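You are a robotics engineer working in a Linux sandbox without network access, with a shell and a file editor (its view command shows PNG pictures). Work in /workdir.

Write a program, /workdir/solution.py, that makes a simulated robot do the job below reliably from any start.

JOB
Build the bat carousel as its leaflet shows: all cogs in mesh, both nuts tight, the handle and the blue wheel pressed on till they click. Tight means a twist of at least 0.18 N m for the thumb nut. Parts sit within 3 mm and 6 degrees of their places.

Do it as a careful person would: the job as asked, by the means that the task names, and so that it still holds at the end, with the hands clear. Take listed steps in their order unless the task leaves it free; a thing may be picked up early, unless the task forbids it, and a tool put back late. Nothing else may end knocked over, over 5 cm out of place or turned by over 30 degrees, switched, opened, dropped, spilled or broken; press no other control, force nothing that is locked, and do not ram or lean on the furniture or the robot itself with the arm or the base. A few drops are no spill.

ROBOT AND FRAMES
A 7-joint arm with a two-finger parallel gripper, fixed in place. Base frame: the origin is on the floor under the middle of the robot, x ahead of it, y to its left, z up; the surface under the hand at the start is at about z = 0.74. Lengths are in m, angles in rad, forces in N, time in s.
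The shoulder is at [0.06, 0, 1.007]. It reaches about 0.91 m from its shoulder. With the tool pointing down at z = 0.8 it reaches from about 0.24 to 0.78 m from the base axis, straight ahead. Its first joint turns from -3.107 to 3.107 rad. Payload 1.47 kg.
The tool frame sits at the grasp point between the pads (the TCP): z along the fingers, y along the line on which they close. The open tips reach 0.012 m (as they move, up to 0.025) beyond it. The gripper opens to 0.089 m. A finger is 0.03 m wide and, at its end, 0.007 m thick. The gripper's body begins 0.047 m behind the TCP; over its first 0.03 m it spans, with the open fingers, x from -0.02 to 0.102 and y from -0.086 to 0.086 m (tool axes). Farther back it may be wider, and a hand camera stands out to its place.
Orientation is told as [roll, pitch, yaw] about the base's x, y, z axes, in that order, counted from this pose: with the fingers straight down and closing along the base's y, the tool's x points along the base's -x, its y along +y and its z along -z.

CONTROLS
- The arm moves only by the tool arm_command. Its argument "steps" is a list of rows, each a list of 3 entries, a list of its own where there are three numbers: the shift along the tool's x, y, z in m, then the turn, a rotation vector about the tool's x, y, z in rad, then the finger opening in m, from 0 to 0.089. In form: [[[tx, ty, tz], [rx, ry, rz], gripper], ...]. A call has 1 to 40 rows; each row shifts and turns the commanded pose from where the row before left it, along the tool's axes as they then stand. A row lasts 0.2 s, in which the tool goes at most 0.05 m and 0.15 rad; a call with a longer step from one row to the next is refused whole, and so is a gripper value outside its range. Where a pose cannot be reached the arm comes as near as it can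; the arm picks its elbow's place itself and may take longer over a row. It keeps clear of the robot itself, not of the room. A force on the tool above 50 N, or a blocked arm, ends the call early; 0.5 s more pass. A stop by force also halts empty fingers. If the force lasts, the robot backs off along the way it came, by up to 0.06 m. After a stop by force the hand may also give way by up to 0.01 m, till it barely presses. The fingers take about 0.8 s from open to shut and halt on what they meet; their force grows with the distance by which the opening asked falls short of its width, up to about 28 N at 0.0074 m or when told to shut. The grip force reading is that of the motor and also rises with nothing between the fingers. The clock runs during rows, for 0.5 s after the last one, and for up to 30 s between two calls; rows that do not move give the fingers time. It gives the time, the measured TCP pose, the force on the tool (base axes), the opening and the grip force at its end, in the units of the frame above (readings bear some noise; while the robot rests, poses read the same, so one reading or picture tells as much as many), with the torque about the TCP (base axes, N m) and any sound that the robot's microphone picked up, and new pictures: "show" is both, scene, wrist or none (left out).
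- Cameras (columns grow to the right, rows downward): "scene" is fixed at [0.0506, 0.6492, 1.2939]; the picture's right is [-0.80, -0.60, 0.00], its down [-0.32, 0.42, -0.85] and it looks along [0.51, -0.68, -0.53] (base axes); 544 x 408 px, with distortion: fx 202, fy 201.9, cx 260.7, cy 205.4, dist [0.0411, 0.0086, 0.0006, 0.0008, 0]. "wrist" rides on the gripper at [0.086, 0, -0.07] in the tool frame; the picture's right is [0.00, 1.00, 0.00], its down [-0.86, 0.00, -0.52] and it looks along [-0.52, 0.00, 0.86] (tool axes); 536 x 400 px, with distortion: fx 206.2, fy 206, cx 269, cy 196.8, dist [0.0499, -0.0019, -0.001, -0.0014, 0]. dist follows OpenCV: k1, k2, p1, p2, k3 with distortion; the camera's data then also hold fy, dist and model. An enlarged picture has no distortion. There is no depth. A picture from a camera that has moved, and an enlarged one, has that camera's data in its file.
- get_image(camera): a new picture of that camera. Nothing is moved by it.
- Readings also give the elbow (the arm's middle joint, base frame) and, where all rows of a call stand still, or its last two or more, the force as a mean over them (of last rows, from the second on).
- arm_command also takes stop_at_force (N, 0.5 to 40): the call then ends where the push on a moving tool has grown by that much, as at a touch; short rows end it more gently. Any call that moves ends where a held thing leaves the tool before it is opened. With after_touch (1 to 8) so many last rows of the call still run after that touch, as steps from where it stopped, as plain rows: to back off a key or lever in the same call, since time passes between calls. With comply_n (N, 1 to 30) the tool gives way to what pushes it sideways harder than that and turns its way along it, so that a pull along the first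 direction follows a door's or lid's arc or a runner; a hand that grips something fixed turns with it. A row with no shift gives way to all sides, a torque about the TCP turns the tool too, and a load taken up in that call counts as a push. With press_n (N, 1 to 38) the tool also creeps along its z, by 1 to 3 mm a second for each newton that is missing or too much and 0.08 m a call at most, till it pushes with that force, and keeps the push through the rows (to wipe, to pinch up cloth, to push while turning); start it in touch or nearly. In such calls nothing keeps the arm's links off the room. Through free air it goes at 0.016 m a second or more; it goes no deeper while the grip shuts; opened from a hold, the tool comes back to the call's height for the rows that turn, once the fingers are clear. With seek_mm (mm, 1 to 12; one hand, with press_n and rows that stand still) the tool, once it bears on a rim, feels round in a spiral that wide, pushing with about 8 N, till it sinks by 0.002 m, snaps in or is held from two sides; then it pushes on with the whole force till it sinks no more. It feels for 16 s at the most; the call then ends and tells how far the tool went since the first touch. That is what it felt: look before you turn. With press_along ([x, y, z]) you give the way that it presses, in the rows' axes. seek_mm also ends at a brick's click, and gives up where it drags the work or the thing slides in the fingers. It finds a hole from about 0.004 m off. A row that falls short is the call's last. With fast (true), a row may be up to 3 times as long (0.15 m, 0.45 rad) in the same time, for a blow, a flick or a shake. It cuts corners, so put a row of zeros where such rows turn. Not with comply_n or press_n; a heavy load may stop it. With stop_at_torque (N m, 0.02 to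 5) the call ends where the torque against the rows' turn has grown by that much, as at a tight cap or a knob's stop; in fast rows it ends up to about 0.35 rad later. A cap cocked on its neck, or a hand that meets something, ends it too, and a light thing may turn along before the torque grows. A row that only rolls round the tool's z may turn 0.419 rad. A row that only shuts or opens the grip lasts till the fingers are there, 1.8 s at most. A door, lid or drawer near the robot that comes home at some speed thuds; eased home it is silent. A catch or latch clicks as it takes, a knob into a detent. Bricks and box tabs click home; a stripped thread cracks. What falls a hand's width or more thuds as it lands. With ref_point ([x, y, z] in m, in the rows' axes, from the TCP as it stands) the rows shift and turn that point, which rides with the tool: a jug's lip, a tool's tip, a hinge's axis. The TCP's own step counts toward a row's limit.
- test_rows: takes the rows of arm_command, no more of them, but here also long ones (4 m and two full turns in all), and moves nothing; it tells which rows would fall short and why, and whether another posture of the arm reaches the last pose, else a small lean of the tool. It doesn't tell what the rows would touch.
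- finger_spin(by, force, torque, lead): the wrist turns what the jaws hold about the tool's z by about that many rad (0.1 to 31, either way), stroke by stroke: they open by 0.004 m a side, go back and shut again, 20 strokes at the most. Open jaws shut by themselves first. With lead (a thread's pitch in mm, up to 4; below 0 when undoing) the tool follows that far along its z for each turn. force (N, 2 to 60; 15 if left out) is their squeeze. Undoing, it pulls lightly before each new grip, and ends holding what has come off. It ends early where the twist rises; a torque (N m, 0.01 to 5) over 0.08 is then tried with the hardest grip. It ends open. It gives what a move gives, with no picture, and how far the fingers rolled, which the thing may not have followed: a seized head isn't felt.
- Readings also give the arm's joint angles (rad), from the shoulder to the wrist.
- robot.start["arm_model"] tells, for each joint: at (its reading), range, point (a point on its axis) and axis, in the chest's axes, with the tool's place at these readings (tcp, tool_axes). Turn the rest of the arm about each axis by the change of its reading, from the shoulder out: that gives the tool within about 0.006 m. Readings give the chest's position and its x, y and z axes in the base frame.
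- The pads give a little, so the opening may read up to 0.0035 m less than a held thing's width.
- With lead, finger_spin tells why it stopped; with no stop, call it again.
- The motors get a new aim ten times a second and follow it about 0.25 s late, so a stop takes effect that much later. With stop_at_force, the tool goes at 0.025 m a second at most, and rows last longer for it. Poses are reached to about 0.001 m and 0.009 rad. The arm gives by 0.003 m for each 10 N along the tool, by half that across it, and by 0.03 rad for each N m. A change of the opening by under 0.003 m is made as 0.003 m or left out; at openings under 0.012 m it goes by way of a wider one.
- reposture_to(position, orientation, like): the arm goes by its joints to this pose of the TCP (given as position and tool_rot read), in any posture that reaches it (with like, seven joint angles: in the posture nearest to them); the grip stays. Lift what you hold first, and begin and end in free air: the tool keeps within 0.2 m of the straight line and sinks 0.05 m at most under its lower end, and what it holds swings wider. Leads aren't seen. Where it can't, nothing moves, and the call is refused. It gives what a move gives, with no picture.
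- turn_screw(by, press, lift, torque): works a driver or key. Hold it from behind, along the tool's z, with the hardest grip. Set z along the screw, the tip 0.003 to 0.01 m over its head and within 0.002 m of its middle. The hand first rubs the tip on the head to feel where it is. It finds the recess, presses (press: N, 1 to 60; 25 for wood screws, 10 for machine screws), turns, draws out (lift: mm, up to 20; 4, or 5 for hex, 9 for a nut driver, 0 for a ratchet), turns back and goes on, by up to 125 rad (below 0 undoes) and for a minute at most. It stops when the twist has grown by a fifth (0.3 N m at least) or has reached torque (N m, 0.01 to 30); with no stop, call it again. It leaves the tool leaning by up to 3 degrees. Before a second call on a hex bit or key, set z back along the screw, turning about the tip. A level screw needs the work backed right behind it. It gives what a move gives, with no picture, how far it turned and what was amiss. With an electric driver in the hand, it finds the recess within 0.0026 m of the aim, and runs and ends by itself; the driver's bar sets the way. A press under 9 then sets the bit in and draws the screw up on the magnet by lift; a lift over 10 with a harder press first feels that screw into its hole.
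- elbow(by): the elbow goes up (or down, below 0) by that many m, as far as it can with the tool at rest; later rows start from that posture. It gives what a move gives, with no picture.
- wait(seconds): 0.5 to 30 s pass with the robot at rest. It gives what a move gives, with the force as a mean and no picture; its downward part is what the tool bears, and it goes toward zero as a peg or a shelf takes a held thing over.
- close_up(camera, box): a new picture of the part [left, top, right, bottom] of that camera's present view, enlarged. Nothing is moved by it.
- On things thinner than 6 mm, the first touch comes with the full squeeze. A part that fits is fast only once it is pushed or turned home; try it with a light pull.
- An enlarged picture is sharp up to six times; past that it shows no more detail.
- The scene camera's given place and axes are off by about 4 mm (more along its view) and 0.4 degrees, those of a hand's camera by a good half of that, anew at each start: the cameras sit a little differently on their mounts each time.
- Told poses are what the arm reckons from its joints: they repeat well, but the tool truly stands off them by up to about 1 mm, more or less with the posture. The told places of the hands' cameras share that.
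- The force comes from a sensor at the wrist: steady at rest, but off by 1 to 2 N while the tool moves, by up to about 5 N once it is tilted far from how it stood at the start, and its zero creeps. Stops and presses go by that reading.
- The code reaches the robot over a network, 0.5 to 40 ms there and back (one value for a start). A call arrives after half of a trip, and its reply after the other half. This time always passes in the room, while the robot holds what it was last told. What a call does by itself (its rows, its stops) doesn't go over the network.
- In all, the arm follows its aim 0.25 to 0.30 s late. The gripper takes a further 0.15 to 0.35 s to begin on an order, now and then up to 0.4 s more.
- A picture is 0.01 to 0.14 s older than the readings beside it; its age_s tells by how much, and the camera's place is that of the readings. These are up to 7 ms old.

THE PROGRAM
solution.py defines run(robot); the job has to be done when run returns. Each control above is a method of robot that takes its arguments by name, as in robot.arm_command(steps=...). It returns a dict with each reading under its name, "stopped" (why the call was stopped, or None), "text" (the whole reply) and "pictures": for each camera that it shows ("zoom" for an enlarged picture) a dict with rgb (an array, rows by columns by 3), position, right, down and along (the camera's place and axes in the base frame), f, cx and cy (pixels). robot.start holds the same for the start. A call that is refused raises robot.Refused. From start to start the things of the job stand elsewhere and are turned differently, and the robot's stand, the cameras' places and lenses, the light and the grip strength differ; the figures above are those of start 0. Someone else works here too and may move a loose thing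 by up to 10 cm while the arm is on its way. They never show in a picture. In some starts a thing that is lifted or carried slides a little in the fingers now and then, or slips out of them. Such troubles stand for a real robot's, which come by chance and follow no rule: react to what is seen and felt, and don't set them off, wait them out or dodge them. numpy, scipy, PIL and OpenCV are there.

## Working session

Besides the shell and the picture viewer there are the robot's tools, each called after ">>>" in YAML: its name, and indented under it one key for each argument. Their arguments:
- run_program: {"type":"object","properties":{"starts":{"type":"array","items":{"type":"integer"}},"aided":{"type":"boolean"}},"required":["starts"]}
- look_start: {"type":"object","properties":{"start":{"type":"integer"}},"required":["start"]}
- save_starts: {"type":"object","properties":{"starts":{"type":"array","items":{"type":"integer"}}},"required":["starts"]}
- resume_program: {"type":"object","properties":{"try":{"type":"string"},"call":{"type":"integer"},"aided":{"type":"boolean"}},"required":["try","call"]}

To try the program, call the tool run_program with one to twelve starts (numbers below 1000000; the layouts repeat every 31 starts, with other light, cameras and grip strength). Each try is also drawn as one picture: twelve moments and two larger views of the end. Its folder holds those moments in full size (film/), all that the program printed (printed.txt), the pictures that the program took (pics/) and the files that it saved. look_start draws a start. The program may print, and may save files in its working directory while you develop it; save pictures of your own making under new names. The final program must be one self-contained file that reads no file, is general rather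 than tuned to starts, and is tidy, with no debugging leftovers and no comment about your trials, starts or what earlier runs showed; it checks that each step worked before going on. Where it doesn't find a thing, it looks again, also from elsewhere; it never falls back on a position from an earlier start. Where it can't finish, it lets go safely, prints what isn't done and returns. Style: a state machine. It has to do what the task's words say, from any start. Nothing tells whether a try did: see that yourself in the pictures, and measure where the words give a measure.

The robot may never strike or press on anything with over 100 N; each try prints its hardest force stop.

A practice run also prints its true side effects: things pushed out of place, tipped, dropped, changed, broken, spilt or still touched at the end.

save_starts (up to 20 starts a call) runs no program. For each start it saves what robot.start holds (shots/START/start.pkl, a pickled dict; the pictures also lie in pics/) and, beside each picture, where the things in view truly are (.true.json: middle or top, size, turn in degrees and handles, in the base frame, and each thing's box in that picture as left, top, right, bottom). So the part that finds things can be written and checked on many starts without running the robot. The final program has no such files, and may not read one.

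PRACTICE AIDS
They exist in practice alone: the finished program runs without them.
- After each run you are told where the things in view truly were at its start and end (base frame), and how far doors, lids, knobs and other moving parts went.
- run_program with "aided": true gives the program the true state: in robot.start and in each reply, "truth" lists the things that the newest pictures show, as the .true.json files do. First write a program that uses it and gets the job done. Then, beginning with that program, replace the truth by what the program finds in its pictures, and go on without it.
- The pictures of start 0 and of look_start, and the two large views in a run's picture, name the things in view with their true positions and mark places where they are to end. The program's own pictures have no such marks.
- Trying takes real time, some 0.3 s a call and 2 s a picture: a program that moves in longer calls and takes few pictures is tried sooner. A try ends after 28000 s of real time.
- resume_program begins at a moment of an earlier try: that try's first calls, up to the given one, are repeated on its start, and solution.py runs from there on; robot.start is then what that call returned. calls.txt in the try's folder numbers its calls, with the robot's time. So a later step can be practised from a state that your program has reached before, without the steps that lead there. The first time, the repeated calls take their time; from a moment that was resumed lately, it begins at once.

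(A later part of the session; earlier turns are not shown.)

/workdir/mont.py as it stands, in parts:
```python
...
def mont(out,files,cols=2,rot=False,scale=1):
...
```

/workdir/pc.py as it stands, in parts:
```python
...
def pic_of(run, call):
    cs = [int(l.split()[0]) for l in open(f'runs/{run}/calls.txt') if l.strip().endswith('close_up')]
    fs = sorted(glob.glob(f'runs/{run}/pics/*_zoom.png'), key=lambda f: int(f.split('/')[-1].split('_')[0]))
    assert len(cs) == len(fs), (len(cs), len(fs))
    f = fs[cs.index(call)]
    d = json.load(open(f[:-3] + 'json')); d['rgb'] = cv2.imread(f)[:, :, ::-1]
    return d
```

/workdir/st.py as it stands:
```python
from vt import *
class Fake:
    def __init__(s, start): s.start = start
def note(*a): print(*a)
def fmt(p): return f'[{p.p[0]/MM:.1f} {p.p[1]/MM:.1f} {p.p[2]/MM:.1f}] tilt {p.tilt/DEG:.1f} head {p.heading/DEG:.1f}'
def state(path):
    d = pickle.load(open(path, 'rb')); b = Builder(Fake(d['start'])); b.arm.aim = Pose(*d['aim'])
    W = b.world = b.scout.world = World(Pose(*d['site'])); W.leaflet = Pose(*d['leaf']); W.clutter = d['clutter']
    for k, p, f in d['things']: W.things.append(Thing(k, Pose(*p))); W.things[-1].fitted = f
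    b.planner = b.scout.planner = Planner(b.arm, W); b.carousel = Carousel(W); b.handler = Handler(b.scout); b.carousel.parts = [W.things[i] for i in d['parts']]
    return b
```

```bash
cd /workdir && cat src/70_job*
```

```text
# ---------------------------------------------------------------- handling a part

class Handler:
    """Takes a part, carries it and lets it down, and keeps track of how it sits in the fingers."""

    def __init__(self, scout):
        self.scout, self.arm, self.eye, self.world = scout, scout.arm, scout.eye, scout.world
        self.thing = None               # the part that is held
        self.grip = None                # its pose in the tool frame
        self.width = 0.0                # its width between the pads

    def is_holding(self):
        return self.thing is not None and max(self.width - 5 * MM, 1.2 * MM) < self.arm.gap < self.width + 3 * MM

    def approach(self, tool):
        """Come in along the fingers, gently. Tells whether the hand got there."""
        arm = self.arm
        arm.glide(arm.line(tool.shifted(-tool.axis * 0.03), 0.02))
        arm.follow(arm.line(tool, 3 * MM) + [tool] * 2, stop_at_force=5)
        return math.dist(arm.pose.p, tool.p) < 2.5 * MM

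    def withdraw(self):
        """Draw the hand back along its fingers."""
        aim = self.arm.aim
        self.arm.glide([aim.shifted(-aim.axis * back * MM) for back in (4, 12, 26, 45)])

    def touch_floor(self):
        """Feel for the floor beside a thin part, and rise by as much as the tips will come down as they close."""
        arm = self.arm
        if not arm.follow(arm.line(arm.aim.shifted(-Z * 5 * MM), MM), stop_at_force=2):
            growth = tip_reach(self.width) - tip_reach(arm.gap)
            arm.follow([arm.aim.shifted(-Z * growth * arm.aim.axis[2])] * 2)

    def take(self, thing, plan):
        """Close the fingers on a part and lift it."""
        arm = self.arm
        self.thing, self.width = thing, plan.width
        if np.median(self.world.heights(thing)) < 4.5 * MM:
            self.touch_floor()
        self.grip = arm.pose.inverse() @ thing.pose
        self.grip.p[1] -= (self.grip @ plan.hold).p[1]
        arm.set_opening(max(0, plan.width - 12 * MM))
        if not self.is_holding():
            self.release()
            raise Trouble(f"the fingers missed the {thing.kind}")
        if not arm.follow([arm.aim.shifted(Z * rise * MM) for rise in (2, 5, 10, 15)], stop_at_force=12):
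            if self.is_holding():
                self.release()
            raise Trouble(f"the {thing.kind} didn't come up")
        arm.glide([arm.aim.shifted(Z * rise * MM) for rise in (15, 35)])
        self.measure()

    def measure(self):
        """See how the part sits in the fingers.

        One picture doesn't tell depth, so a part either sits as deep as before or has slid straight down.
        """
        thing, mesh = self.thing, self.thing.mesh
        thing.pose = self.arm.pose @ self.grip
        if not self.is_holding():
            raise Trouble(f"the {thing.kind} has slipped out")
        view = self.eye.look(thing.middle, mesh.radius + 6 * MM)
        tool, before = view.tool, view.tool @ self.grip
        across = tool.R[:, 1]
        down = unit(across * across[2] - Z)
        pads = Pose(tool((0, 0, tip_reach(self.width) - 8 * MM)), np.c_[np.cross(across, down), across, down])
        starts = [pads @ Pose(Z * slide * MM, turn(Y * pivot * DEG)) @ pads.inverse() @ before
                  for slide in (0, 3, 6, 9) for pivot in (-20, -10, 0, 10, 20)]
        slid = best_fit([view], mesh, starts, (2, 1, 0.5), (0.15, 0.5, 5, 2, 8, 5), pads.R)
        kept = fit([view], mesh, before, (2, 1, 0.5), (1, 0.5, 0.1, 2, 4, 5), tool.R)
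        is_kept = (math.dist(kept(mesh.middle), before(mesh.middle)) < 1.2 * MM
                   and evidence([view], mesh, kept) > 0.75 * evidence([view], mesh, slid))
        thing.pose = kept if is_kept else slid
        if thing.kind == "wheel" and thing.pose.tilt < 10 * DEG:
            thing.pose = squared([view], thing.kind, thing.pose)
        note("grip", "kept" if is_kept else "SLID", tool.R.T @ (thing.middle - before(mesh.middle)) / MM, tool.R.T @ turn_of(thing.pose.R @ before.R.T) / DEG)
        if not self.scout.is_shown(thing, [view], 0.33, 0.45):
            raise Trouble(f"the {thing.kind} isn't seen in the fingers")
        self.grip = tool.inverse() @ thing.pose

    def tool_at(self, place, above=0.0):
        """The tool's pose with the part so far above a place."""
        return place.shifted(Z * above) @ self.grip.inverse()

    def carry(self, place, above):
        corners = self.grip(self.thing.mesh.corners)
        load = np.array([corners.min(0), corners.max(0)])
        self.scout.travel(self.tool_at(place, above), held=self.thing, load=load)

    def lower(self, level, force):
        """Let the part down, a little past a level, till it bears on something. Returns the height left."""
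        goal = self.arm.aim.shifted(Z * (level - 3 * MM - (self.arm.aim @ self.grip).p[2]))
        self.arm.follow(self.arm.line(goal, 1.25 * MM) + [goal], stop_at_force=force)
        self.thing.pose = self.arm.pose @ self.grip
        if not self.is_holding():
            raise Trouble(f"the {self.thing.kind} has slipped out")
        note("   left", (self.thing.pose.p[2] - level) / MM)
        return self.thing.pose.p[2] - level

    def slide_on(self, level):
        """Let the part down onto its pin or into its hole; where it bears on a rim, feel for the way in."""
        left = self.lower(level, 4)
        while left > 2 * MM:
            self.arm.press(8, seek_mm=3)
            before, left = left, self.lower(level, 4)
            if left > max(before - 1.5 * MM, 2 * MM):
                return False
        return True

    def dab_in(self, level, spread):
        """Dab the part down at spots on a spiral till it finds its hole; rubbing would drag the wheel round."""
        first = self.arm.aim
        for k in range(1, 15):
            if self.lower(level, 2) < 6 * MM:
                return self.lower(level, 4) < 2 * MM
            aside = turn(Z * 2.4 * k) @ X * spread * math.sqrt(k)
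            self.arm.follow([Pose(np.r_[self.arm.aim.p[:2], first.p[2]], first.R)] + [first.shifted(aside)] * 2)
        return False

    def release(self):
        self.thing.pose, self.thing = self.arm.pose @ self.grip, None
        self.arm.set_opening(max(self.width, self.arm.gap) + 6 * MM)
        self.withdraw()


# ---------------------------------------------------------------- the job

MOST_TRIES = 20                         # for each step of the leaflet
MOST_COST = 15                          # of a plan that is worth trying
THREAD_LEAD = 1.25
TIGHT = (0.26, 0.21)                    # twists to ask for, at first and if the fingers slip at that
PUSHES = (8, 14, 20, 26, 32, 38)
DRIFT = 0.9 * MM                        # the arm bends outward by this from one push to the next


class State(enum.Enum):
    SURVEY = "survey"
    CHOOSE = "choose"
    PICK = "pick"
    NUDGE = "nudge"
    SET_DOWN = "set_down"
    PUT_ON = "put_on"
    CHECK = "check"
    TIGHTEN = "tighten"
    PRESS = "press"
    TICK_OFF = "tick_off"
    FIND = "find"
    RECOVER = "recover"
    INSPECT = "inspect"
    GIVE_UP = "give_up"
    DONE = "done"


class Goal(enum.Enum):
    """Where a part may be taken in one move, the best first."""
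    SEAT = enum.auto()
    UPRIGHT = enum.auto()
    SEAT_ASLANT = enum.auto()
    SIDE = enum.auto()
    AS_IT_LIES = enum.auto()
    ANYHOW = enum.auto()


class Builder:
    """The state machine: each state is a method that returns the next state."""

    def __init__(self, robot):
        self.arm = Arm(robot)
        self.scout = Scout(self.arm)
        self.world = self.planner = self.carousel = self.handler = None
        self.thing = self.plan = None   # the part being worked on, and how
        self.direct = False             # whether the plan ends on the part's seat
        self.tries = collections.Counter()      # for each step of the leaflet
        self.spins = collections.Counter()      # tries at tightening, likewise

    @property
    def step(self):
        return len(self.carousel.parts) if self.carousel else -1

    def run(self, state=State.SURVEY):
        while state is not State.DONE:
            try:
                state = getattr(self, state.value)()
            except (Trouble, self.arm.robot.Refused) as trouble:
                print(f"{state.value}: {trouble}")
                state = State.DONE if state is State.GIVE_UP else State.RECOVER
            if state in (State.CHOOSE, State.RECOVER):
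                self.tries[self.step] += 1
                if self.tries[self.step] > MOST_TRIES:
                    state = State.GIVE_UP

    # -- states

    def survey(self):
        side = -1 if self.tries[self.step] % 2 else 1
        survey = self.scout.sweep(side)
        if not self.scout.find_site(survey):
            raise Trouble("the plinth isn't found")
        self.world, self.planner = self.scout.world, self.scout.planner
        self.carousel, self.handler = Carousel(self.world), Handler(self.scout)
        self.scout.take_stock(survey, side, LOOKS, at_home=True)
        return State.CHOOSE

    def choose(self):
        """Take the leaflet's next step: choose a part for it and a way to hold it."""
        kind, self.thing = self.carousel.next_kind, None
        if kind is None:
            return State.INSPECT
        loose = [thing for thing in self.world.things if thing.kind == kind and thing not in self.carousel.parts]
        if not loose:
            return State.FIND
        for self.thing in loose:
            if self.carousel.seat_of(self.thing):
                return self.securing_state()
        loose.sort(key=lambda thing: math.dist(thing.middle, self.carousel.seats(kind)[0][0].p))
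        for goal, self.thing in itertools.product(Goal, loose):
            self.plan, self.direct = self.plan_move(goal), goal in (Goal.SEAT, Goal.SEAT_ASLANT)
            if self.plan:
                return State.PICK
        return State.NUDGE

    def pick(self):
        thing, plan = self.thing, self.plan
        tool = thing.pose @ plan.hold
        self.planner.barred.append(tool)
        self.scout.travel(tool.shifted(-tool.axis * HOVER), plan.opening)
        if not self.scout.refit(thing, round_about(thing.pose), (2, 2, 0.1, 0.5, 0.5, 4)):
            return State.FIND
        if not self.handler.approach(thing.pose @ plan.hold):
            self.handler.withdraw()
            raise Trouble(f"the fingers met something on their way to the {thing.kind}")
        self.handler.take(thing, plan)
        self.planner.barred.pop()
        return State.PUT_ON if self.direct else State.SET_DOWN

    def nudge(self):
        """No grip fits where the part lies: push it, or drag it under the finger tips, into the open."""
        arm = self.arm
        tool, way, is_over = self.planner.nudge(self.thing)
        self.planner.barred.append(tool)
        self.scout.travel(tool.shifted(-tool.axis * HOVER), 0)
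        arm.set_opening(0)
        self.handler.approach(tool)
        if is_over:
            arm.press(3)
            arm.press(3, arm.line(arm.aim.shifted(way * NUDGE), 3 * MM))
        else:
            arm.follow(arm.line(arm.aim.shifted(way * NUDGE), 4 * MM), stop_at_force=6)
        self.thing.pose = self.thing.pose.shifted((arm.pose.p - tool.p) * [0.5, 0.5, 0])
        self.handler.withdraw()
        return State.FIND

    def set_down(self):
        """Put the part down on a free spot, to take it anew."""
        place = self.plan.place
        self.handler.carry(place, 22 * MM)
        self.handler.lower(place.p[2] - 4 * MM, 2)
        self.handler.release()
        self.thing.pose.p[2] = place.p[2]
        if self.thing.kind == "bat":    # seen edge-on from here, it looks much the same however it has fallen
            return State.FIND
        is_there = self.scout.refit(self.thing, [self.thing.pose], (2, 2, 0.1, 3, 3, 6))
        return State.CHOOSE if is_there and turned(self.thing.pose, place) < 10 * DEG else State.FIND

    def put_on(self):
        """Bring the part over its seat, and let it down onto it."""
        handler, arm, plan, kind = self.handler, self.arm, self.plan, self.thing.kind
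        slide, arm.has_clicked = (FITS[kind][0] - FITS[kind][1]) * MM, False
        for attempt in range({"wheel": 6, "bat": 2}.get(kind, 4)):
            handler.carry(plan.place, slide + 28 * MM)
            handler.measure()
            self.measure_site(plan.place.p, 0.09)
            self.measure_base(kind)
            plan.place = self.nearest_seat(slide)
            arm.glide(arm.line(handler.tool_at(plan.place, slide + 8 * MM), 0.02))
            arm.follow(arm.line(handler.tool_at(plan.place, slide + 2.5 * MM), 0.02))
            level = plan.place.p[2]
            if handler.dab_in(level, (0.6 + 0.3 * attempt) * MM) if kind == "bat" else handler.slide_on(level):
                handler.release()
                return State.CHECK
            rise = handler.tool_at(plan.place, slide + 8 * MM).p[2] - arm.aim.p[2]
            arm.follow(arm.line(arm.aim.shifted(Z * rise), 0.01))
            if kind == "wheel":         # its square socket is hidden, and may lie in any of three ways
                handler.grip = handler.grip.spun(120 * DEG)
                plan.place = self.nearest_seat(slide)
        raise Trouble(f"the {kind} doesn't go onto its seat")

    def check(self):
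        """See whether the part has stayed on its seat."""
        if self.thing.kind == "bat":
            self.measure_base("bat")
        if not self.scout.refit(self.thing, [self.thing.pose, self.plan.place], (0.7, 0.7, 2, 1, 1, 6)):
            return State.FIND
        return self.securing_state() if self.carousel.seat_of(self.thing) else State.FIND

    def tighten(self):
        """Spin the nut down its stud till the twist is well over what makes it tight."""
        arm, nut = self.arm, self.thing
        seat = self.carousel.seat_of(nut)
        tool = self.overhead(np.r_[seat.p[:2], nut.pose.p[2] + 3.2 * MM], nut.pose.heading + ROUND[1::2] * DEG, 0.027)
        self.scout.travel(tool.shifted(Z * HOVER), 0.039)
        if not self.handler.approach(tool):
            self.handler.withdraw()
            raise Trouble("the fingers don't get round the nut")
        left = (nut.pose.p[2] - seat.p[2] + 2 * MM) / (THREAD_LEAD * MM) * 2 * math.pi
        self.spins[self.step] += 1
        torque, is_tight = TIGHT[self.spins[self.step] > 2], False
        while left > 0.5 and not is_tight:
            reply = arm.call("finger_spin", by=min(left, 31), lead=THREAD_LEAD, torque=torque, force=20)
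            is_tight = "torque asked" in (reply["stopped"] or "")
            left = 0 if reply["stopped"] else left - max(abs(reply["fingers rolled"]), 3)
        arm.opening = arm.gap
        self.handler.withdraw()
        starts = [Pose(seat.p + Z * up * MM).spun(a * DEG) for up in (0, 3, 6) for a in (0, 10, 20)]
        if not self.scout.refit(nut, starts, (0.5, 0.5, 2, 1, 1, 6)):
            return State.FIND
        return State.TICK_OFF if is_tight and nut.pose.p[2] < seat.p[2] + 2 * MM else State.CHOOSE

    def press(self):
        """Push the part home on its shaft with the shut finger tips, till it clicks."""
        arm, thing = self.arm, self.thing
        top = thing.pose(np.array(PUSH_POINTS[thing.kind]) * MM)
        headings = thing.pose.heading + (np.array([90, 270]) if thing.kind == "handle" else ROUND) * DEG
        tool = self.overhead(top, headings, 0)
        self.scout.travel(tool.shifted(Z * HOVER), 0)
        arm.set_opening(0)
        self.handler.approach(tool.shifted(-Z * 3 * MM))
        inward = -unit(tool.p * [1, 1, 0])
        for force in PUSHES:
            has_clicked = arm.has_clicked
            arm.press(force, arm.line(arm.aim.shifted(inward * DRIFT), DRIFT / 4))
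            note("   tip z", (arm.pose.p[2] - tip_reach(0) - self.world.site.p[2]) / MM)
            if has_clicked:
                break
        seat = self.carousel.seat_of(thing)
        is_down = arm.pose.p[2] - tip_reach(0) < seat(np.array(PUSH_POINTS[thing.kind]) * MM)[2] + 1.3 * MM
        self.handler.withdraw()
        pressed = Pose(seat.p, turn(Z * thing.pose.heading))
        if not self.scout.refit(thing, [pressed], (1, 1, 0.5, 0.5, 0.5, 6)):
            return State.FIND
        return State.TICK_OFF if arm.has_clicked or is_down else State.CHOOSE

    def tick_off(self):
        self.carousel.parts.append(self.thing)
        self.arm.has_clicked = False
        return State.CHOOSE

    def find(self):
        """Look for the part that is needed next."""
        near, thing, self.thing = None, self.thing, None
        if thing:
            self.world.things.remove(thing)
            near = thing.middle
        kind = self.carousel.next_kind
        self.scout.find_again(kind, near, [seat for seat, _ in self.carousel.seats(kind)])
        return State.CHOOSE

    def recover(self):
        """After trouble: put down what is held, get the hand clear, and look again."""
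        if self.world is None:
            return State.SURVEY
        self.arm.follow([self.arm.pose] * 3)
        if self.handler.is_holding():
            self.put_aside()
        elif self.handler.thing:
            self.thing.pose, self.handler.thing = self.arm.pose @ self.handler.grip, None
        self.rise()
        if not self.planner.reaches([self.arm.aim]):
            self.scout.unfold()
        self.scout.go_and_see(self.world.site.p, 15)
        self.measure_site(self.world.site.p, 0.14)
        return State.FIND if self.thing else State.CHOOSE

    def inspect(self):
        """See that the bats, which stand loose, are still in their holes; then leave the carousel."""
        self.scout.go_and_see(self.carousel.base("bat").middle + Z * 0.02, 15)
        self.measure_base("bat")
        for self.thing in self.carousel.all_of("bat"):
            self.carousel.parts.remove(self.thing)
            is_there = self.scout.refit(self.thing, [self.thing.pose], (0.7, 0.7, 0.5, 1, 1, 6))
            if not (is_there and self.carousel.seat_of(self.thing)):
                return State.FIND
            self.carousel.parts.append(self.thing)
        self.rise()
        print("The carousel is built.")
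        return State.DONE

    def give_up(self):
        print("Not done:", ", ".join(KIT[max(self.step, 0):]))
        if self.handler and self.handler.is_holding():
            self.put_aside()
        self.rise()
        return State.DONE

    # -- what the states share

    def securing_state(self):
        """What is left to do for a part that is on its seat."""
        if self.thing.kind == "nut":
            return State.TIGHTEN
        return State.PRESS if self.thing.kind in SHAFTS else State.TICK_OFF

    def plan_move(self, goal):
        """The plan that takes the part to a goal, or None; it is laid down where a better move can follow."""
        depth, rest, most_lean = FITS[self.thing.kind]
        most_lean = {Goal.SEAT: most_lean, Goal.UPRIGHT: 55}.get(goal, 61)
        places = self.places(goal)
        for _ in range(12):
            plan = self.planner.best_transfer(self.thing, places, most_lean, (depth - rest + 30) * MM)
            if plan is None or plan.cost > MOST_COST:
                break
            if goal not in (Goal.SIDE, Goal.AS_IT_LIES) or self.leads_on(plan.place, goal):
                return plan
            places = [(place, price) for place, price in places
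                      if math.dist(place.p[:2], plan.place.p[:2]) > 0.03 or turned(place, plan.place) > 20 * DEG]
        return None

    def leads_on(self, place, goal):
        """Whether the part, once let go at a place, can be taken to a better goal."""
        thing, pose = self.thing, self.thing.pose
        thing.pose = place
        thing.pose = place.shifted(-Z * self.world.heights(thing).min())
        is_good = any(self.plan_move(better) for better in Goal if better.value < goal.value)
        thing.pose = pose
        return is_good

    def places(self, goal):
        """The part's poses at a goal, with prices; on its side, it is best taken from left or right."""
        thing, places = self.thing, []
        if goal in (Goal.SEAT, Goal.SEAT_ASLANT):
            rest = FITS[thing.kind][1] * MM
            return [(seat.shifted(Z * rest), price) for seat, price in self.carousel.seats(thing.kind)]
        tipped, on_side = RIGHTING[thing.kind]
        for rank, spot in enumerate(self.planner.free_spots(thing)):
            if goal is Goal.UPRIGHT:
                places += [(pose, 0.3 * rank) for pose in upright_poses(thing.kind, spot)]
                if thing.pose.tilt > (tipped + 10) * DEG > 10 * DEG:
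                    places += [(pose, 0.3 * rank + 2) for pose in lying_poses(thing, spot, tipped)]
            else:
                outward = unit(spot * [1, 1, 0])
                poses = lying_poses(thing, spot, on_side if goal is Goal.SIDE else None)
                places += [(pose, 0.3 * rank + 2 * abs(pose.axis @ outward + 0.3)) for pose in poses]
        falls = (0,) if goal is Goal.UPRIGHT and not tipped else (0, 6, 12)
        return [(pose.shifted(Z * fall * MM), price + 0.2 * fall) for pose, price in places for fall in falls]

    def overhead(self, point, headings, opening):
        """The easiest free pose with the fingers straight down and their tips at a point."""
        tools = [Pose(point + Z * tip_reach(opening), tool_axes(heading)) for heading in headings]
        tools.sort(key=lambda tool: self.planner.awkwardness(tool.p[None], tool.R[None])[0])
        for tool in tools:
            if self.planner.suits(tool, [opening], self.world.cloud(self.thing), MM, HOVER):
                return tool
        raise Trouble(f"there is no room for the hand over the {self.thing.kind}")

    def nearest_seat(self, slide):
        """Of the ways in which the held part may sit on its seat, the one that the hand gets to most easily."""
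        handler, kind = self.handler, self.thing.kind
        held, cloud = self.arm.pose @ handler.grip, self.world.cloud(self.thing)
        seats = [seat.shifted(Z * FITS[kind][1] * MM) for seat, _ in self.carousel.seats(kind)]
        for seat in sorted(seats, key=lambda pose: turned(pose, held)):
            if (math.dist(seat.p[:2], self.plan.place.p[:2]) < 15 * MM and angle(seat.axis, held.axis) < 40 * DEG
                    and self.planner.suits(handler.tool_at(seat), [handler.width], cloud, 0, slide + 30 * MM)):
                return seat
        raise Trouble(f"the {kind} sits badly in the fingers")

    def measure_site(self, point, radius):
        """See where the plinth stands now; it is taken to have jumped only where that fits plainly better."""
        world = self.world
        views = [self.scout.eye.look(np.r_[point[:2], world.site.p[2]], radius, world.screens()[:-2])]
        settings = (2, 1, 0.5, 0.5), (1.5, 1.5, 0.05, 0.02, 0.02, 0.5)
        site = fit(views, PLINTH, world.site, *settings)
        jumped = best_fit(views, PLINTH, round_about(world.site), *settings)
        if evidence(views, PLINTH, jumped) > 1.15 * evidence(views, PLINTH, site) + 10:
            site = jumped
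        note("site change", (site.p - world.site.p) / MM, (site.heading - world.site.heading) / DEG, np.array(match(views, PLINTH, site)), site is jumped)
        self.carousel.move(Pose(site.p, turn(Z * site.heading)))

    def measure_base(self, kind):
        """See how the part is turned that one of this kind has to meet."""
        base = self.carousel.base(kind)
        if base:
            view = self.scout.eye.look(base.middle, base.mesh.radius + 3 * MM, self.world.screens(base))
            starts = [base.pose.spun(a * DEG) for a in (0, -7, 7, -14, 14)]
            pose = best_fit([view], base.mesh, starts, (1.5, 0.8, 0.5), (0.5, 0.5, 0.1, 0.3, 0.3, 5))
            note("base change", (pose.p - base.pose.p) / MM, (pose.heading - base.pose.heading) / DEG, np.array(match([view], base.mesh, pose)))
            self.carousel.turn(base, pose if kind in TEETH else squared([view], base.kind, pose))

    def put_aside(self):
        """Let the held part down on a free spot, as it is; if there is no way there, right below."""
        handler, thing = self.handler, self.handler.thing
        thing.pose = self.arm.pose @ handler.grip
        foot = np.r_[thing.middle[:2], thing.cloud[:, 2].min()]
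        for spot in self.planner.free_spots(thing):
            try:
                handler.carry(thing.pose.shifted(spot - foot), 35 * MM)
                break
            except Trouble:
                continue
        thing.pose = self.arm.pose @ handler.grip
        handler.lower(thing.pose.p[2] - thing.cloud[:, 2].min() + self.world.level(TABLE_TOP - 5), 2)
        handler.release()

    def rise(self):
        """Take the hand up, well clear of everything."""
        aim = self.arm.aim
        height = max(0, (self.world.level(200) if self.world else 1.0) - aim.p[2])
        self.arm.glide(self.arm.line(aim.shifted(Z * height - unit(aim.p * [1, 1, 0]) * 0.1 * height), 0.03))


def run(robot):
    Builder(robot).run()
```

```bash
cd /workdir && grep -n "finger_spin" runs/037_start222/calls.txt | head -20; sed -n 185,266p runs/037_start222/calls.txt | tr '\n' ';'; echo; ls runs/037_start222/pics | grep png | tr '\n' ' '; cat pc.py mont.py build.sh
```

```text
256:256 659.4 s finger_spin
257:257 721.3 s finger_spin
258:258 746.2 s finger_spin
285:285 803.6 s finger_spin
291:291 823.6 s finger_spin
297:297 843.8 s finger_spin
303:303 863.8 s finger_spin
309:309 884.0 s finger_spin
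315:315 904.3 s finger_spin
321:321 924.6 s finger_spin
327:327 944.7 s finger_spin
333:333 964.7 s finger_spin
339:339 985.0 s finger_spin
345:345 1005.1 s finger_spin
351:351 1025.3 s finger_spin
357:357 1045.5 s finger_spin
363:363 1066.0 s finger_spin
369:369 1086.8 s finger_spin
375:375 1107.6 s finger_spin
381:381 1127.5 s finger_spin
185 418.1 s arm_command;186 419.2 s arm_command;187 420.5 s arm_command;188 422.6 s arm_command;189 422.6 s close_up;190 427.0 s arm_command;191 427.0 s close_up;192 428.7 s arm_command;193 431.9 s arm_command;194 433.4 s arm_command;195 434.7 s arm_command;196 436.4 s arm_command;197 436.4 s close_up;198 441.5 s arm_command;199 441.5 s close_up;200 441.6 s close_up;201 444.1 s arm_command;202 444.9 s arm_command;203 448.2 s arm_command;204 459.9 s arm_command;205 461.1 s arm_command;206 462.4 s arm_command;207 464.5 s arm_command;208 464.5 s close_up;209 493.4 s arm_command;210 493.4 s close_up;211 495.2 s arm_command;212 498.2 s arm_command;213 499.7 s arm_command;214 501.0 s arm_command;215 502.7 s arm_command;216 502.7 s close_up;217 505.1 s arm_command;218 505.1 s close_up;219 505.4 s close_up;220 507.7 s arm_command;221 508.4 s arm_command;222 511.6 s arm_command;223 518.7 s arm_command;224 519.9 s arm_command;225 525.2 s arm_command;226 526.7 s arm_command;227 531.0 s arm_command;228 532.5 s arm_command;229 540.1 s arm_command;230 541.3 s arm_command;231 542.6 s arm_command;232 544.7 s arm_command;233 544.7 s close_up;234 550.5 s arm_command;235 550.5 s close_up;236 552.2 s arm_command;237 555.1 s arm_command;238 556.6 s arm_command;239 557.9 s arm_command;240 559.6 s arm_command;241 559.6 s close_up;242 562.9 s arm_command;243 562.9 s close_up;244 563.0 s close_up;245 565.4 s arm_command;246 566.1 s arm_command;247 567.6 s arm_command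;248 584.9 s arm_command;249 586.0 s arm_command;250 587.3 s arm_command;251 589.5 s arm_command;252 589.5 s close_up;253 590.6 s arm_command;254 592.2 s arm_command;255 595.1 s arm_command;256 659.4 s finger_spin;257 721.3 s finger_spin;258 746.2 s finger_spin;259 748.3 s arm_command;260 748.3 s close_up;261 755.5 s arm_command;262 755.5 s close_up;263 760.0 s arm_command;264 760.0 s close_up;265 765.7 s arm_command;266 765.7 s close_up;
000_scene.png 000_wrist.png 004_zoom.png 005_zoom.png 007_zoom.png 008_zoom.png 011_zoom.png 012_zoom.png 014_zoom.png 015_zoom.png 018_zoom.png 019_zoom.png 021_zoom.png 022_zoom.png 024_zoom.png 025_zoom.png 029_zoom.png 030_zoom.png 032_zoom.png 033_zoom.png 036_zoom.png 037_zoom.png 039_zoom.png 040_zoom.png 043_zoom.png 044_zoom.png 046_zoom.png 047_zoom.png 050_zoom.png 054_zoom.png 057_zoom.png 061_zoom.png 064_zoom.png 067_zoom.png 070_zoom.png 073_zoom.png 076_zoom.png 079_zoom.png 083_zoom.png 086_zoom.png 089_zoom.png 091_zoom.png 094_zoom.png 096_zoom.png 099_zoom.png 101_zoom.png 104_zoom.png 106_zoom.png 109_zoom.png 111_zoom.png 113_zoom.png 116_zoom.png 118_zoom.png 121_zoom.png 123_zoom.png 126_zoom.png 128_zoom.png 135_zoom.png 137_zoom.png 138_zoom.png 145_zoom.png 147_zoom.png 154_zoom.png 156_zoom.png 157_zoom.png 158_zoom.png 165_zoom.png 167_zoom.png 174_zoom.png 176_zoom.png 177_zoom.png 178_zoom.png 185_zoom.png 187_zoom.png 193_zoom.png 196_zoom.png 197_zoom.png 198_zoom.png 204_zoom.png 206_zoom.png 213_zoom.png 215_zoom.png 216_zoom.png 225_zoom.png 227_zoom.png 233_zoom.png 236_zoom.png 237_zoom.png 245_zoom.png 248_zoom.png 254_zoom.png 256_zoom.png 257_zoom.png 272_zoom.png 275_zoom.png 281_zoom.png 283_zoom.png 284_zoom.png 293_zoom.png 303_zoom.png 305_zoom.png 308_zoom.png 310_zoom.png 316_zoom.png 318_zoom.png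 319_zoom.png 325_zoom.png 332_zoom.png 338_zoom.png 345_zoom.png 351_zoom.png 357_zoom.png 364_zoom.png 370_zoom.png 377_zoom.png 383_zoom.png 389_zoom.png 396_zoom.png 402_zoom.png 408_zoom.png 415_zoom.png 421_zoom.png 427_zoom.png 434_zoom.png 440_zoom.png 446_zoom.png from st import *
import json, re
def pic_of(run, call):
    cs = [int(l.split()[0]) for l in open(f'runs/{run}/calls.txt') if l.strip().endswith('close_up')]
    fs = sorted(glob.glob(f'runs/{run}/pics/*_zoom.png'), key=lambda f: int(f.split('/')[-1].split('_')[0]))
    assert len(cs) == len(fs), (len(cs), len(fs))
    f = fs[cs.index(call)]
    d = json.load(open(f[:-3] + 'json')); d['rgb'] = cv2.imread(f)[:, :, ::-1]
    return d
import sys,cv2,numpy as np
def mont(out,files,cols=2,rot=False,scale=1):
    ims=[cv2.imread(f) if isinstance(f,str) else f for f in files]
    if rot: ims=[i[::-1,::-1] for i in ims]
    if scale!=1: ims=[cv2.resize(i,None,fx=scale,fy=scale,interpolation=cv2.INTER_CUBIC if scale>1 else cv2.INTER_AREA) for i in ims]
    h=max(i.shape[0] for i in ims); w=max(i.shape[1] for i in ims)
    rows=-(-len(ims)//cols)
    M=np.zeros((rows*h,cols*w,3),np.uint8)
    for k,i in enumerate(ims): M[k//cols*h:k//cols*h+i.shape[0],k%cols*w:k%cols*w+i.shape[1]]=i
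    cv2.imwrite(out,M)
if __name__=='__main__':
    mont(sys.argv[1],sys.argv[5:],int(sys.argv[2]),int(sys.argv[3]),float(sys.argv[4]))
#!/bin/bash
# build.sh [extra.py ...]      dev build;   RES=runs/X/state_N.pkl build.sh   resume build;   build.sh final
cd /workdir
if [ "$1" = final ]; then cat src/*.py | grep -v "^ *note(" > solution.py; else
cat src/*.py dev_log.py dev_run.py "$@" > solution.py
[ -n "$RES" ] && python3 -c "
import pickle,base64,re
d=pickle.load(open('$RES','rb')); d['n']=int(re.search(r'state_(\d+)','$RES').group(1)); print('RESUME =',repr(base64.b64encode(pickle.dumps(d)).decode()))" >> solution.py
fi
python3 -c "import solution" && wc -l solution.py
```

```bash
cd /workdir && cat > /tmp/m.py <<'E'
import sys; sys.path.insert(0,'/workdir')
from pc import *
from mont import mont
ims=[]
for c in (243,244,252,260,262,264,266,272,274,275,281,395):
    im=np.ascontiguousarray(pic_of('037_start222',c)['rgb'][:,:,::-1]); s=380/max(im.shape[:2]); im=cv2.resize(im,None,fx=s,fy=s,interpolation=cv2.INTER_AREA)
    cv2.putText(im,str(c),(5,22),0,0.8,(255,255,255),2); ims.append(im)
mont('/tmp/a222.png',ims,4)
E
python3 /tmp/m.py; cat src/20_arm.py src/60_seats.py
```

```text
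# ---------------------------------------------------------------- the arm

CAMERA_MOUNT = Pose((0.0857, 0.0, -0.0703), turn(Y * -31.2 * DEG) @ turn(Z * 90 * DEG))
WIDE_OPEN = 0.089


def tip_reach(opening):
    """How far the finger tips stand beyond the TCP; they swing on links 55 mm long."""
    return math.sqrt(0.055 ** 2 - ((opening - 0.0179) / 2) ** 2) - 0.030


def tool_axes(heading, lean=(0, 0, 0)):
    """The tool turned about the vertical, then leaned by a rotation vector."""
    return turn(lean) @ turn(Z * heading) @ DOWN


class Kinematics:
    """The arm's joints, to tell which poses it reaches with its elbow up."""

    def __init__(self, start):
        model = start["arm_model"]
        chest = Pose(start["chest position"], np.array(start["chest axes"]).T)
        self.at = np.array(model["at"])
        self.low, self.high = np.array(model["range"]).T + [[0.12], [-0.12]]
        self.low[3] = 0.6               # short of the stretched elbow
        self.points = chest(model["point"])
        self.axes = unit(np.array(model["axis"]) @ chest.R.T)
        self.tool = Pose(chest(model["tcp"]), turn(turn_of(chest.R @ np.array(model["tool_axes"]).T)))
        self.shoulder = self.points[0]

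    def bearing(self, point):
        return math.atan2(point[1] - self.shoulder[1], point[0] - self.shoulder[0])

    def forward(self, joints):
        """The tool's pose, and each joint's point and axis."""
        R, t, points, axes = np.eye(3), np.zeros(3), [], []
        for step, point, axis in zip(turn(self.axes * (joints - self.at)[:, None]), self.points, self.axes):
            points.append(R @ point + t)
            axes.append(R @ axis)
            R, t = R @ step, t + R @ (point - step @ point)
        return Pose(t, R) @ self.tool, np.array(points), np.array(axes)

    def solve(self, goal, joints=None):
        """Joint angles for a tool pose, or None."""
        if joints is None:
            joints = np.array([self.bearing(goal.p), 0.2, 0, 1.8, 0, 1.2, 0])
            left = self.forward(joints)[0].R.T @ goal.R
            joints[6] = math.atan2(left[1, 0] - left[0, 1], left[0, 0] + left[1, 1])
        ease = np.array([1, 1, 0.2, 1, 1, 1, 1])
        for _ in range(25):
            joints = np.clip(joints, self.low, self.high)
            pose, points, axes = self.forward(joints)
            error = np.r_[goal.p - pose.p, 0.3 * turn_of(goal.R @ pose.R.T)]
            if np.linalg.norm(error) < 0.3 * MM:
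                return joints
            jacobian = np.r_[np.cross(axes, pose.p - points).T, 0.3 * axes.T] * ease
            step = ease * (jacobian.T @ np.linalg.solve(jacobian @ jacobian.T + 1e-4 * np.eye(6), error))
            joints = joints + step * min(1, 0.5 / np.abs(step).max())
        return None


class Arm:
    """Moves the tool through poses given in the base frame."""

    def __init__(self, robot):
        self.robot = robot
        self.kinematics = Kinematics(robot.start)
        self.reply = robot.start
        self.error = Pose()             # from the tool's pose as read to its pose as the camera has it
        self.aim = self.pose
        self.opening = min(self.gap, WIDE_OPEN)
        self.has_clicked = False        # set when a catch is heard to take
        self.fell_short = False         # set when a pose is out of reach in the present posture

    @property
    def reading(self):
        return Pose(self.reply["position"], Rotation.from_euler("xyz", self.reply["tool_rot"]).as_matrix() @ DOWN)

    @property
    def pose(self):
        return self.reading @ self.error

    @property
    def gap(self):
        return self.reply["finger_gap"]

    @property
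    def force(self):
        return np.array(self.reply["force"])

    @property
    def joints(self):
        return np.array(self.reply["joint angles"])

    @property
    def is_cramped(self):
        """Whether the arm has left the posture that its ways are planned for, as when the wrist folds over."""
        return self.fell_short or self.joints[5] < 0

    def stands_at(self, pose):
        """Correct the readings by the tool's pose in a picture."""
        self.aim = self.aim @ self.pose.inverse() @ pose
        self.error = self.reading.inverse() @ pose

    def call(self, control, **arguments):
        """Any control that moves; afterwards the arm aims at where it stands."""
        self.reply = getattr(self.robot, control)(**arguments)
        self.aim = self.pose
        self.has_clicked |= any(sound in str(self.reply.get("heard")) for sound in ("snap", "click"))
        return self.reply

    def between(self, start, goal, step=0.04):
        """Poses from start to goal, round the base; the tool turns the way that the last joint allows."""
        def polar(pose):
            bearing = self.kinematics.bearing(pose.p)
            axes = turn(-Z * bearing) @ pose.R
            lean = swing(-Z, axes[:, 2])
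            flat = lean.T @ axes @ DOWN
            reach = math.dist(pose.p[:2], self.kinematics.shoulder[:2])
            return np.r_[bearing, reach, pose.p[2], turn_of(lean), math.atan2(-flat[1, 0], -flat[0, 0])]

        def cartesian(v):
            about = turn(Z * v[0])
            place = self.kinematics.shoulder * [1, 1, 0] + about @ [v[1], 0, v[2]]
            return Pose(place, about @ tool_axes(v[6] + math.pi, v[3:6]))

        a, b = polar(start), polar(goal)
        way = math.hypot((b[0] - a[0]) * max(a[1], b[1]), *(b - a)[1:3])
        turning = abs(b[6] - a[6] + b[0] - a[0]) + math.dist(a[3:6], b[3:6]) + abs(b[0] - a[0])
        count = max(1, math.ceil(way / step), math.ceil(turning / 0.14))
        return [cartesian(v) for v in np.linspace(a, b, count + 1)[1:]]

    def follow(self, poses, opening=None, **options):
        """Go through the poses, a row each. Tells whether the arm got to the end without a stop."""
        if opening is not None:
            self.opening = float(np.clip(opening, 0, WIDE_OPEN))
        for first in range(0, len(poses), 40):
            rows, last = [], self.aim
            for pose in poses[first:first + 40]:
                step = last.inverse() @ pose
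                rows.append([step.p.tolist(), turn_of(step.R).tolist(), self.opening])
                last = pose
            self.call("arm_command", steps=rows, **options)
            if "out of reach" in self.reply["text"]:
                self.fell_short = True
                return False
            if self.reply["stopped"]:
                return False
            if "press_n" not in options:
                self.aim = last
        return True

    def glide(self, poses, opening=None):
        """Go through the poses in free air, come to rest, and learn how far the arm stands off its aim."""
        first, before, last = self.aim, ([self.aim] + poses)[-2], poses[-1]
        ease = [blend(before, last, share) for share in (0.6, 0.9)] if math.dist(before.p, last.p) > 5 * MM else []
        if not self.follow(poses[:-1] + ease + [last] * 3, opening):
            return False
        self.aim = blend(last, self.pose, 1.0 if math.dist(first.p, last.p) > 0.07 else 0.5)
        return True

    def line(self, goal, step):
        """Poses on the straight way to a goal nearby."""
        count = math.ceil(max(math.dist(self.aim.p, goal.p) / step, turned(self.aim, goal) / 0.1, 1))
        return [blend(self.aim, goal, (k + 1) / count) for k in range(count)]

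    def press(self, force, poses=None, **options):
        """Push down with a force, standing still or going through the poses."""
        self.follow(poses or [self.aim] * 2, press_n=force, press_along=(-Z @ self.aim.R).tolist(), **options)

    def set_opening(self, opening):
        self.follow([self.aim] * 2, opening)

    def reposture(self, goal):
        """Go to a pose by the joints, into the elbow-up posture."""
        joints = self.kinematics.solve(goal)
        like = {} if joints is None else {"like": joints.tolist()}
        orientation = Rotation.from_matrix(goal.R @ DOWN).as_euler("xyz")
        self.call("reposture_to", position=goal.p.tolist(), orientation=orientation.tolist(), **like)
        self.fell_short = False


# ---------------------------------------------------------------- where the parts go

FLIP = Pose(R=turn(X * math.pi))
# For each part: how far it slides onto its seat, and how much of that is left once it bears on its thread
# or its catch, in mm; and how far the hand may lean as it is put on, in degrees.
FITS = {"orange cog": (18, 0, 31), "white cog": (18, 0, 31), "green cog": (18, 0, 31), "purple cog": (18, 0, 31),
        "spacer": (45, 0, 24), "bridge": (36.2, 0, 16), "nut": (12, 7.5, 31),
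        "handle": (10, 3, 31), "wheel": (10, 3, 31), "bat": (12, 0, 31)}
PUSH_POINTS = {"handle": (-1.5, 0, 14), "wheel": (0, 0, 38)}
SPACER_HEIGHT, BRIDGE_TOP, SHAFT_SHOULDER, BAT_FOOT = 25.0, 33.0, 50.0, 26.0
EITHER_WAY_UP = {"spacer": SPACER_HEIGHT}
# Tilts from which a part that is let go falls upright, and at which it rests on its side, in degrees.
RIGHTING = {"orange cog": (40, 113), "white cog": (45, 90), "green cog": (45, 90), "purple cog": (35, 107),
            "spacer": (0, 90), "bridge": (40, 90), "nut": (25, 90),
            "handle": (0, 90), "wheel": (49, 90), "bat": (0, 90)}
# The turns about its axis at which a part that isn't round rests on its side.
RESTING_ROLLS = {"handle": (-6.5, 186.5), "bat": (0, 90, 180, 270), "bridge": (0, 180)}


class Carousel:
    """The parts that have been put on, and the seats of the next one."""

    def __init__(self, world):
        self.world, self.parts = world, []

    @property
    def next_kind(self):
        return KIT[len(self.parts)] if len(self.parts) < len(KIT) else None

    def all_of(self, kind):
        return [part for part in self.parts if part.kind == kind]

    def base(self, kind):
        """The turning part that a part meshes with or sits on, if any."""
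        if kind in TEETH:
            return self.parts[-1] if self.parts else None
        return next(iter(self.all_of({**SHAFTS, "bat": "wheel"}.get(kind))), None)

    def move(self, site):
        """The plinth has play in its guides, and takes all its parts along."""
        for part in self.parts:
            part.pose = site @ self.world.site.inverse() @ part.pose
        self.world.site = site

    def turn(self, base, pose):
        for bat in self.all_of("bat") if base.kind == "wheel" else ():
            bat.pose = pose @ base.pose.inverse() @ bat.pose
        base.pose = pose

    def upright(self, x, z, heading=0.0):
        return (self.world.site @ Pose((x * MM, 0, z * MM))).spun(heading)

    def heading(self, thing):
        return (self.world.site.inverse() @ thing.pose).heading

    def seats(self, kind):
        """The poses in which the next part may sit, each with a price."""
        base = self.base(kind)
        if kind == "orange cog":
            return [(self.upright(PINS[kind], WASHER, k * math.pi / 8), 0.4 * (k % 4 > 0)) for k in range(16)]
        if kind in TEETH:
            offset = wrap(self.heading(base), 2 * math.pi / TEETH[base.kind]) * TEETH[base.kind]
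            headings = math.pi + (math.pi - offset + 2 * math.pi * np.arange(TEETH[kind])) / TEETH[kind]
            return [(self.upright(PINS[kind], WASHER, heading), 0) for heading in headings]
        if kind == "bridge":
            return [(self.upright(0, SPACER_HEIGHT, heading), 0) for heading in (0, math.pi)]
        if kind in SHAFTS:
            shoulder = Pose(base.pose.p + Z * SHAFT_SHOULDER * MM, self.world.site.R)
            headings = self.heading(base) + np.arange(4) * math.pi / 2
            return [(shoulder.spun(a), math.cos(a) + 1 if kind == "handle" else 0) for a in headings]
        if kind == "bat":
            holes = [base.pose.spun(a) @ Pose(np.array([WHEEL_HOLE_RADIUS, 0, BAT_FOOT]) * MM) for a in WHEEL_HOLES]
            poses = [hole.spun(way * math.pi / 2) for hole in holes for way in (-1, 1)]
        else:
            height = BRIDGE_TOP if kind == "nut" else 0
            poses = [pose for x in STUDS for pose in upright_poses(kind, self.upright(x, height).p)]
        return [(pose, 0) for pose in poses
                if all(math.dist(pose.p[:2], part.pose.p[:2]) > 15 * MM for part in self.all_of(kind))]

    def seat_of(self, thing):
        """The seat that a loose part is already on, or None."""
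        pose = thing.pose
        if thing.kind in EITHER_WAY_UP and pose.tilt > 90 * DEG:
            pose = pose @ Pose(Z * EITHER_WAY_UP[thing.kind] * MM) @ FLIP
        rest = FITS[thing.kind][1]
        most_tilt, most_off = 13 if rest else 6, 4.5 if thing.kind == "bat" else 3
        for seat, _ in self.seats(thing.kind):
            x, y, z = (pose.p - seat.p) / MM
            is_turned = thing.kind == "bat" and turned(pose, seat) > 5.3 * DEG
            if pose.tilt < most_tilt * DEG and math.hypot(x, y) < most_off and -3 < z < rest + 2.5 and not is_turned:
                return seat
        return None


def upright_poses(kind, foot):
    """The poses in which a part stands upright on a spot."""
    poses = [Pose(foot).spun(a * DEG) for a in ROUND]
    if kind in EITHER_WAY_UP:
        poses += [pose.shifted(Z * EITHER_WAY_UP[kind] * MM) @ FLIP for pose in poses]
    return poses


def lying_poses(thing, spot, tilt):
    """The poses in which a part touches a spot with its axis at a tilt, or just as it lies now."""
    mesh, (x, y, z) = thing.mesh, thing.pose.R[2]
    rolls = [math.atan2(x, y) / DEG]
    if tilt is None:
        tilt = thing.pose.tilt / DEG
    elif thing.kind in RESTING_ROLLS:
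        rolls = RESTING_ROLLS[thing.kind]
    elif abs(z) > 0.9:
        rolls = ROUND[1::2]
    elif thing.kind == "nut":
        rolls[0] -= wrap(rolls[0] - 15, 30)
    poses = []
    for roll, heading in itertools.product(rolls, ROUND[::2]):
        R = turn(Z * heading * DEG) @ turn(X * tilt * DEG) @ turn(Z * roll * DEG)
        poses.append(Pose(spot - R @ mesh.middle - Z * ((mesh.corners - mesh.middle) @ R[2]).min(), R))
    return poses
```

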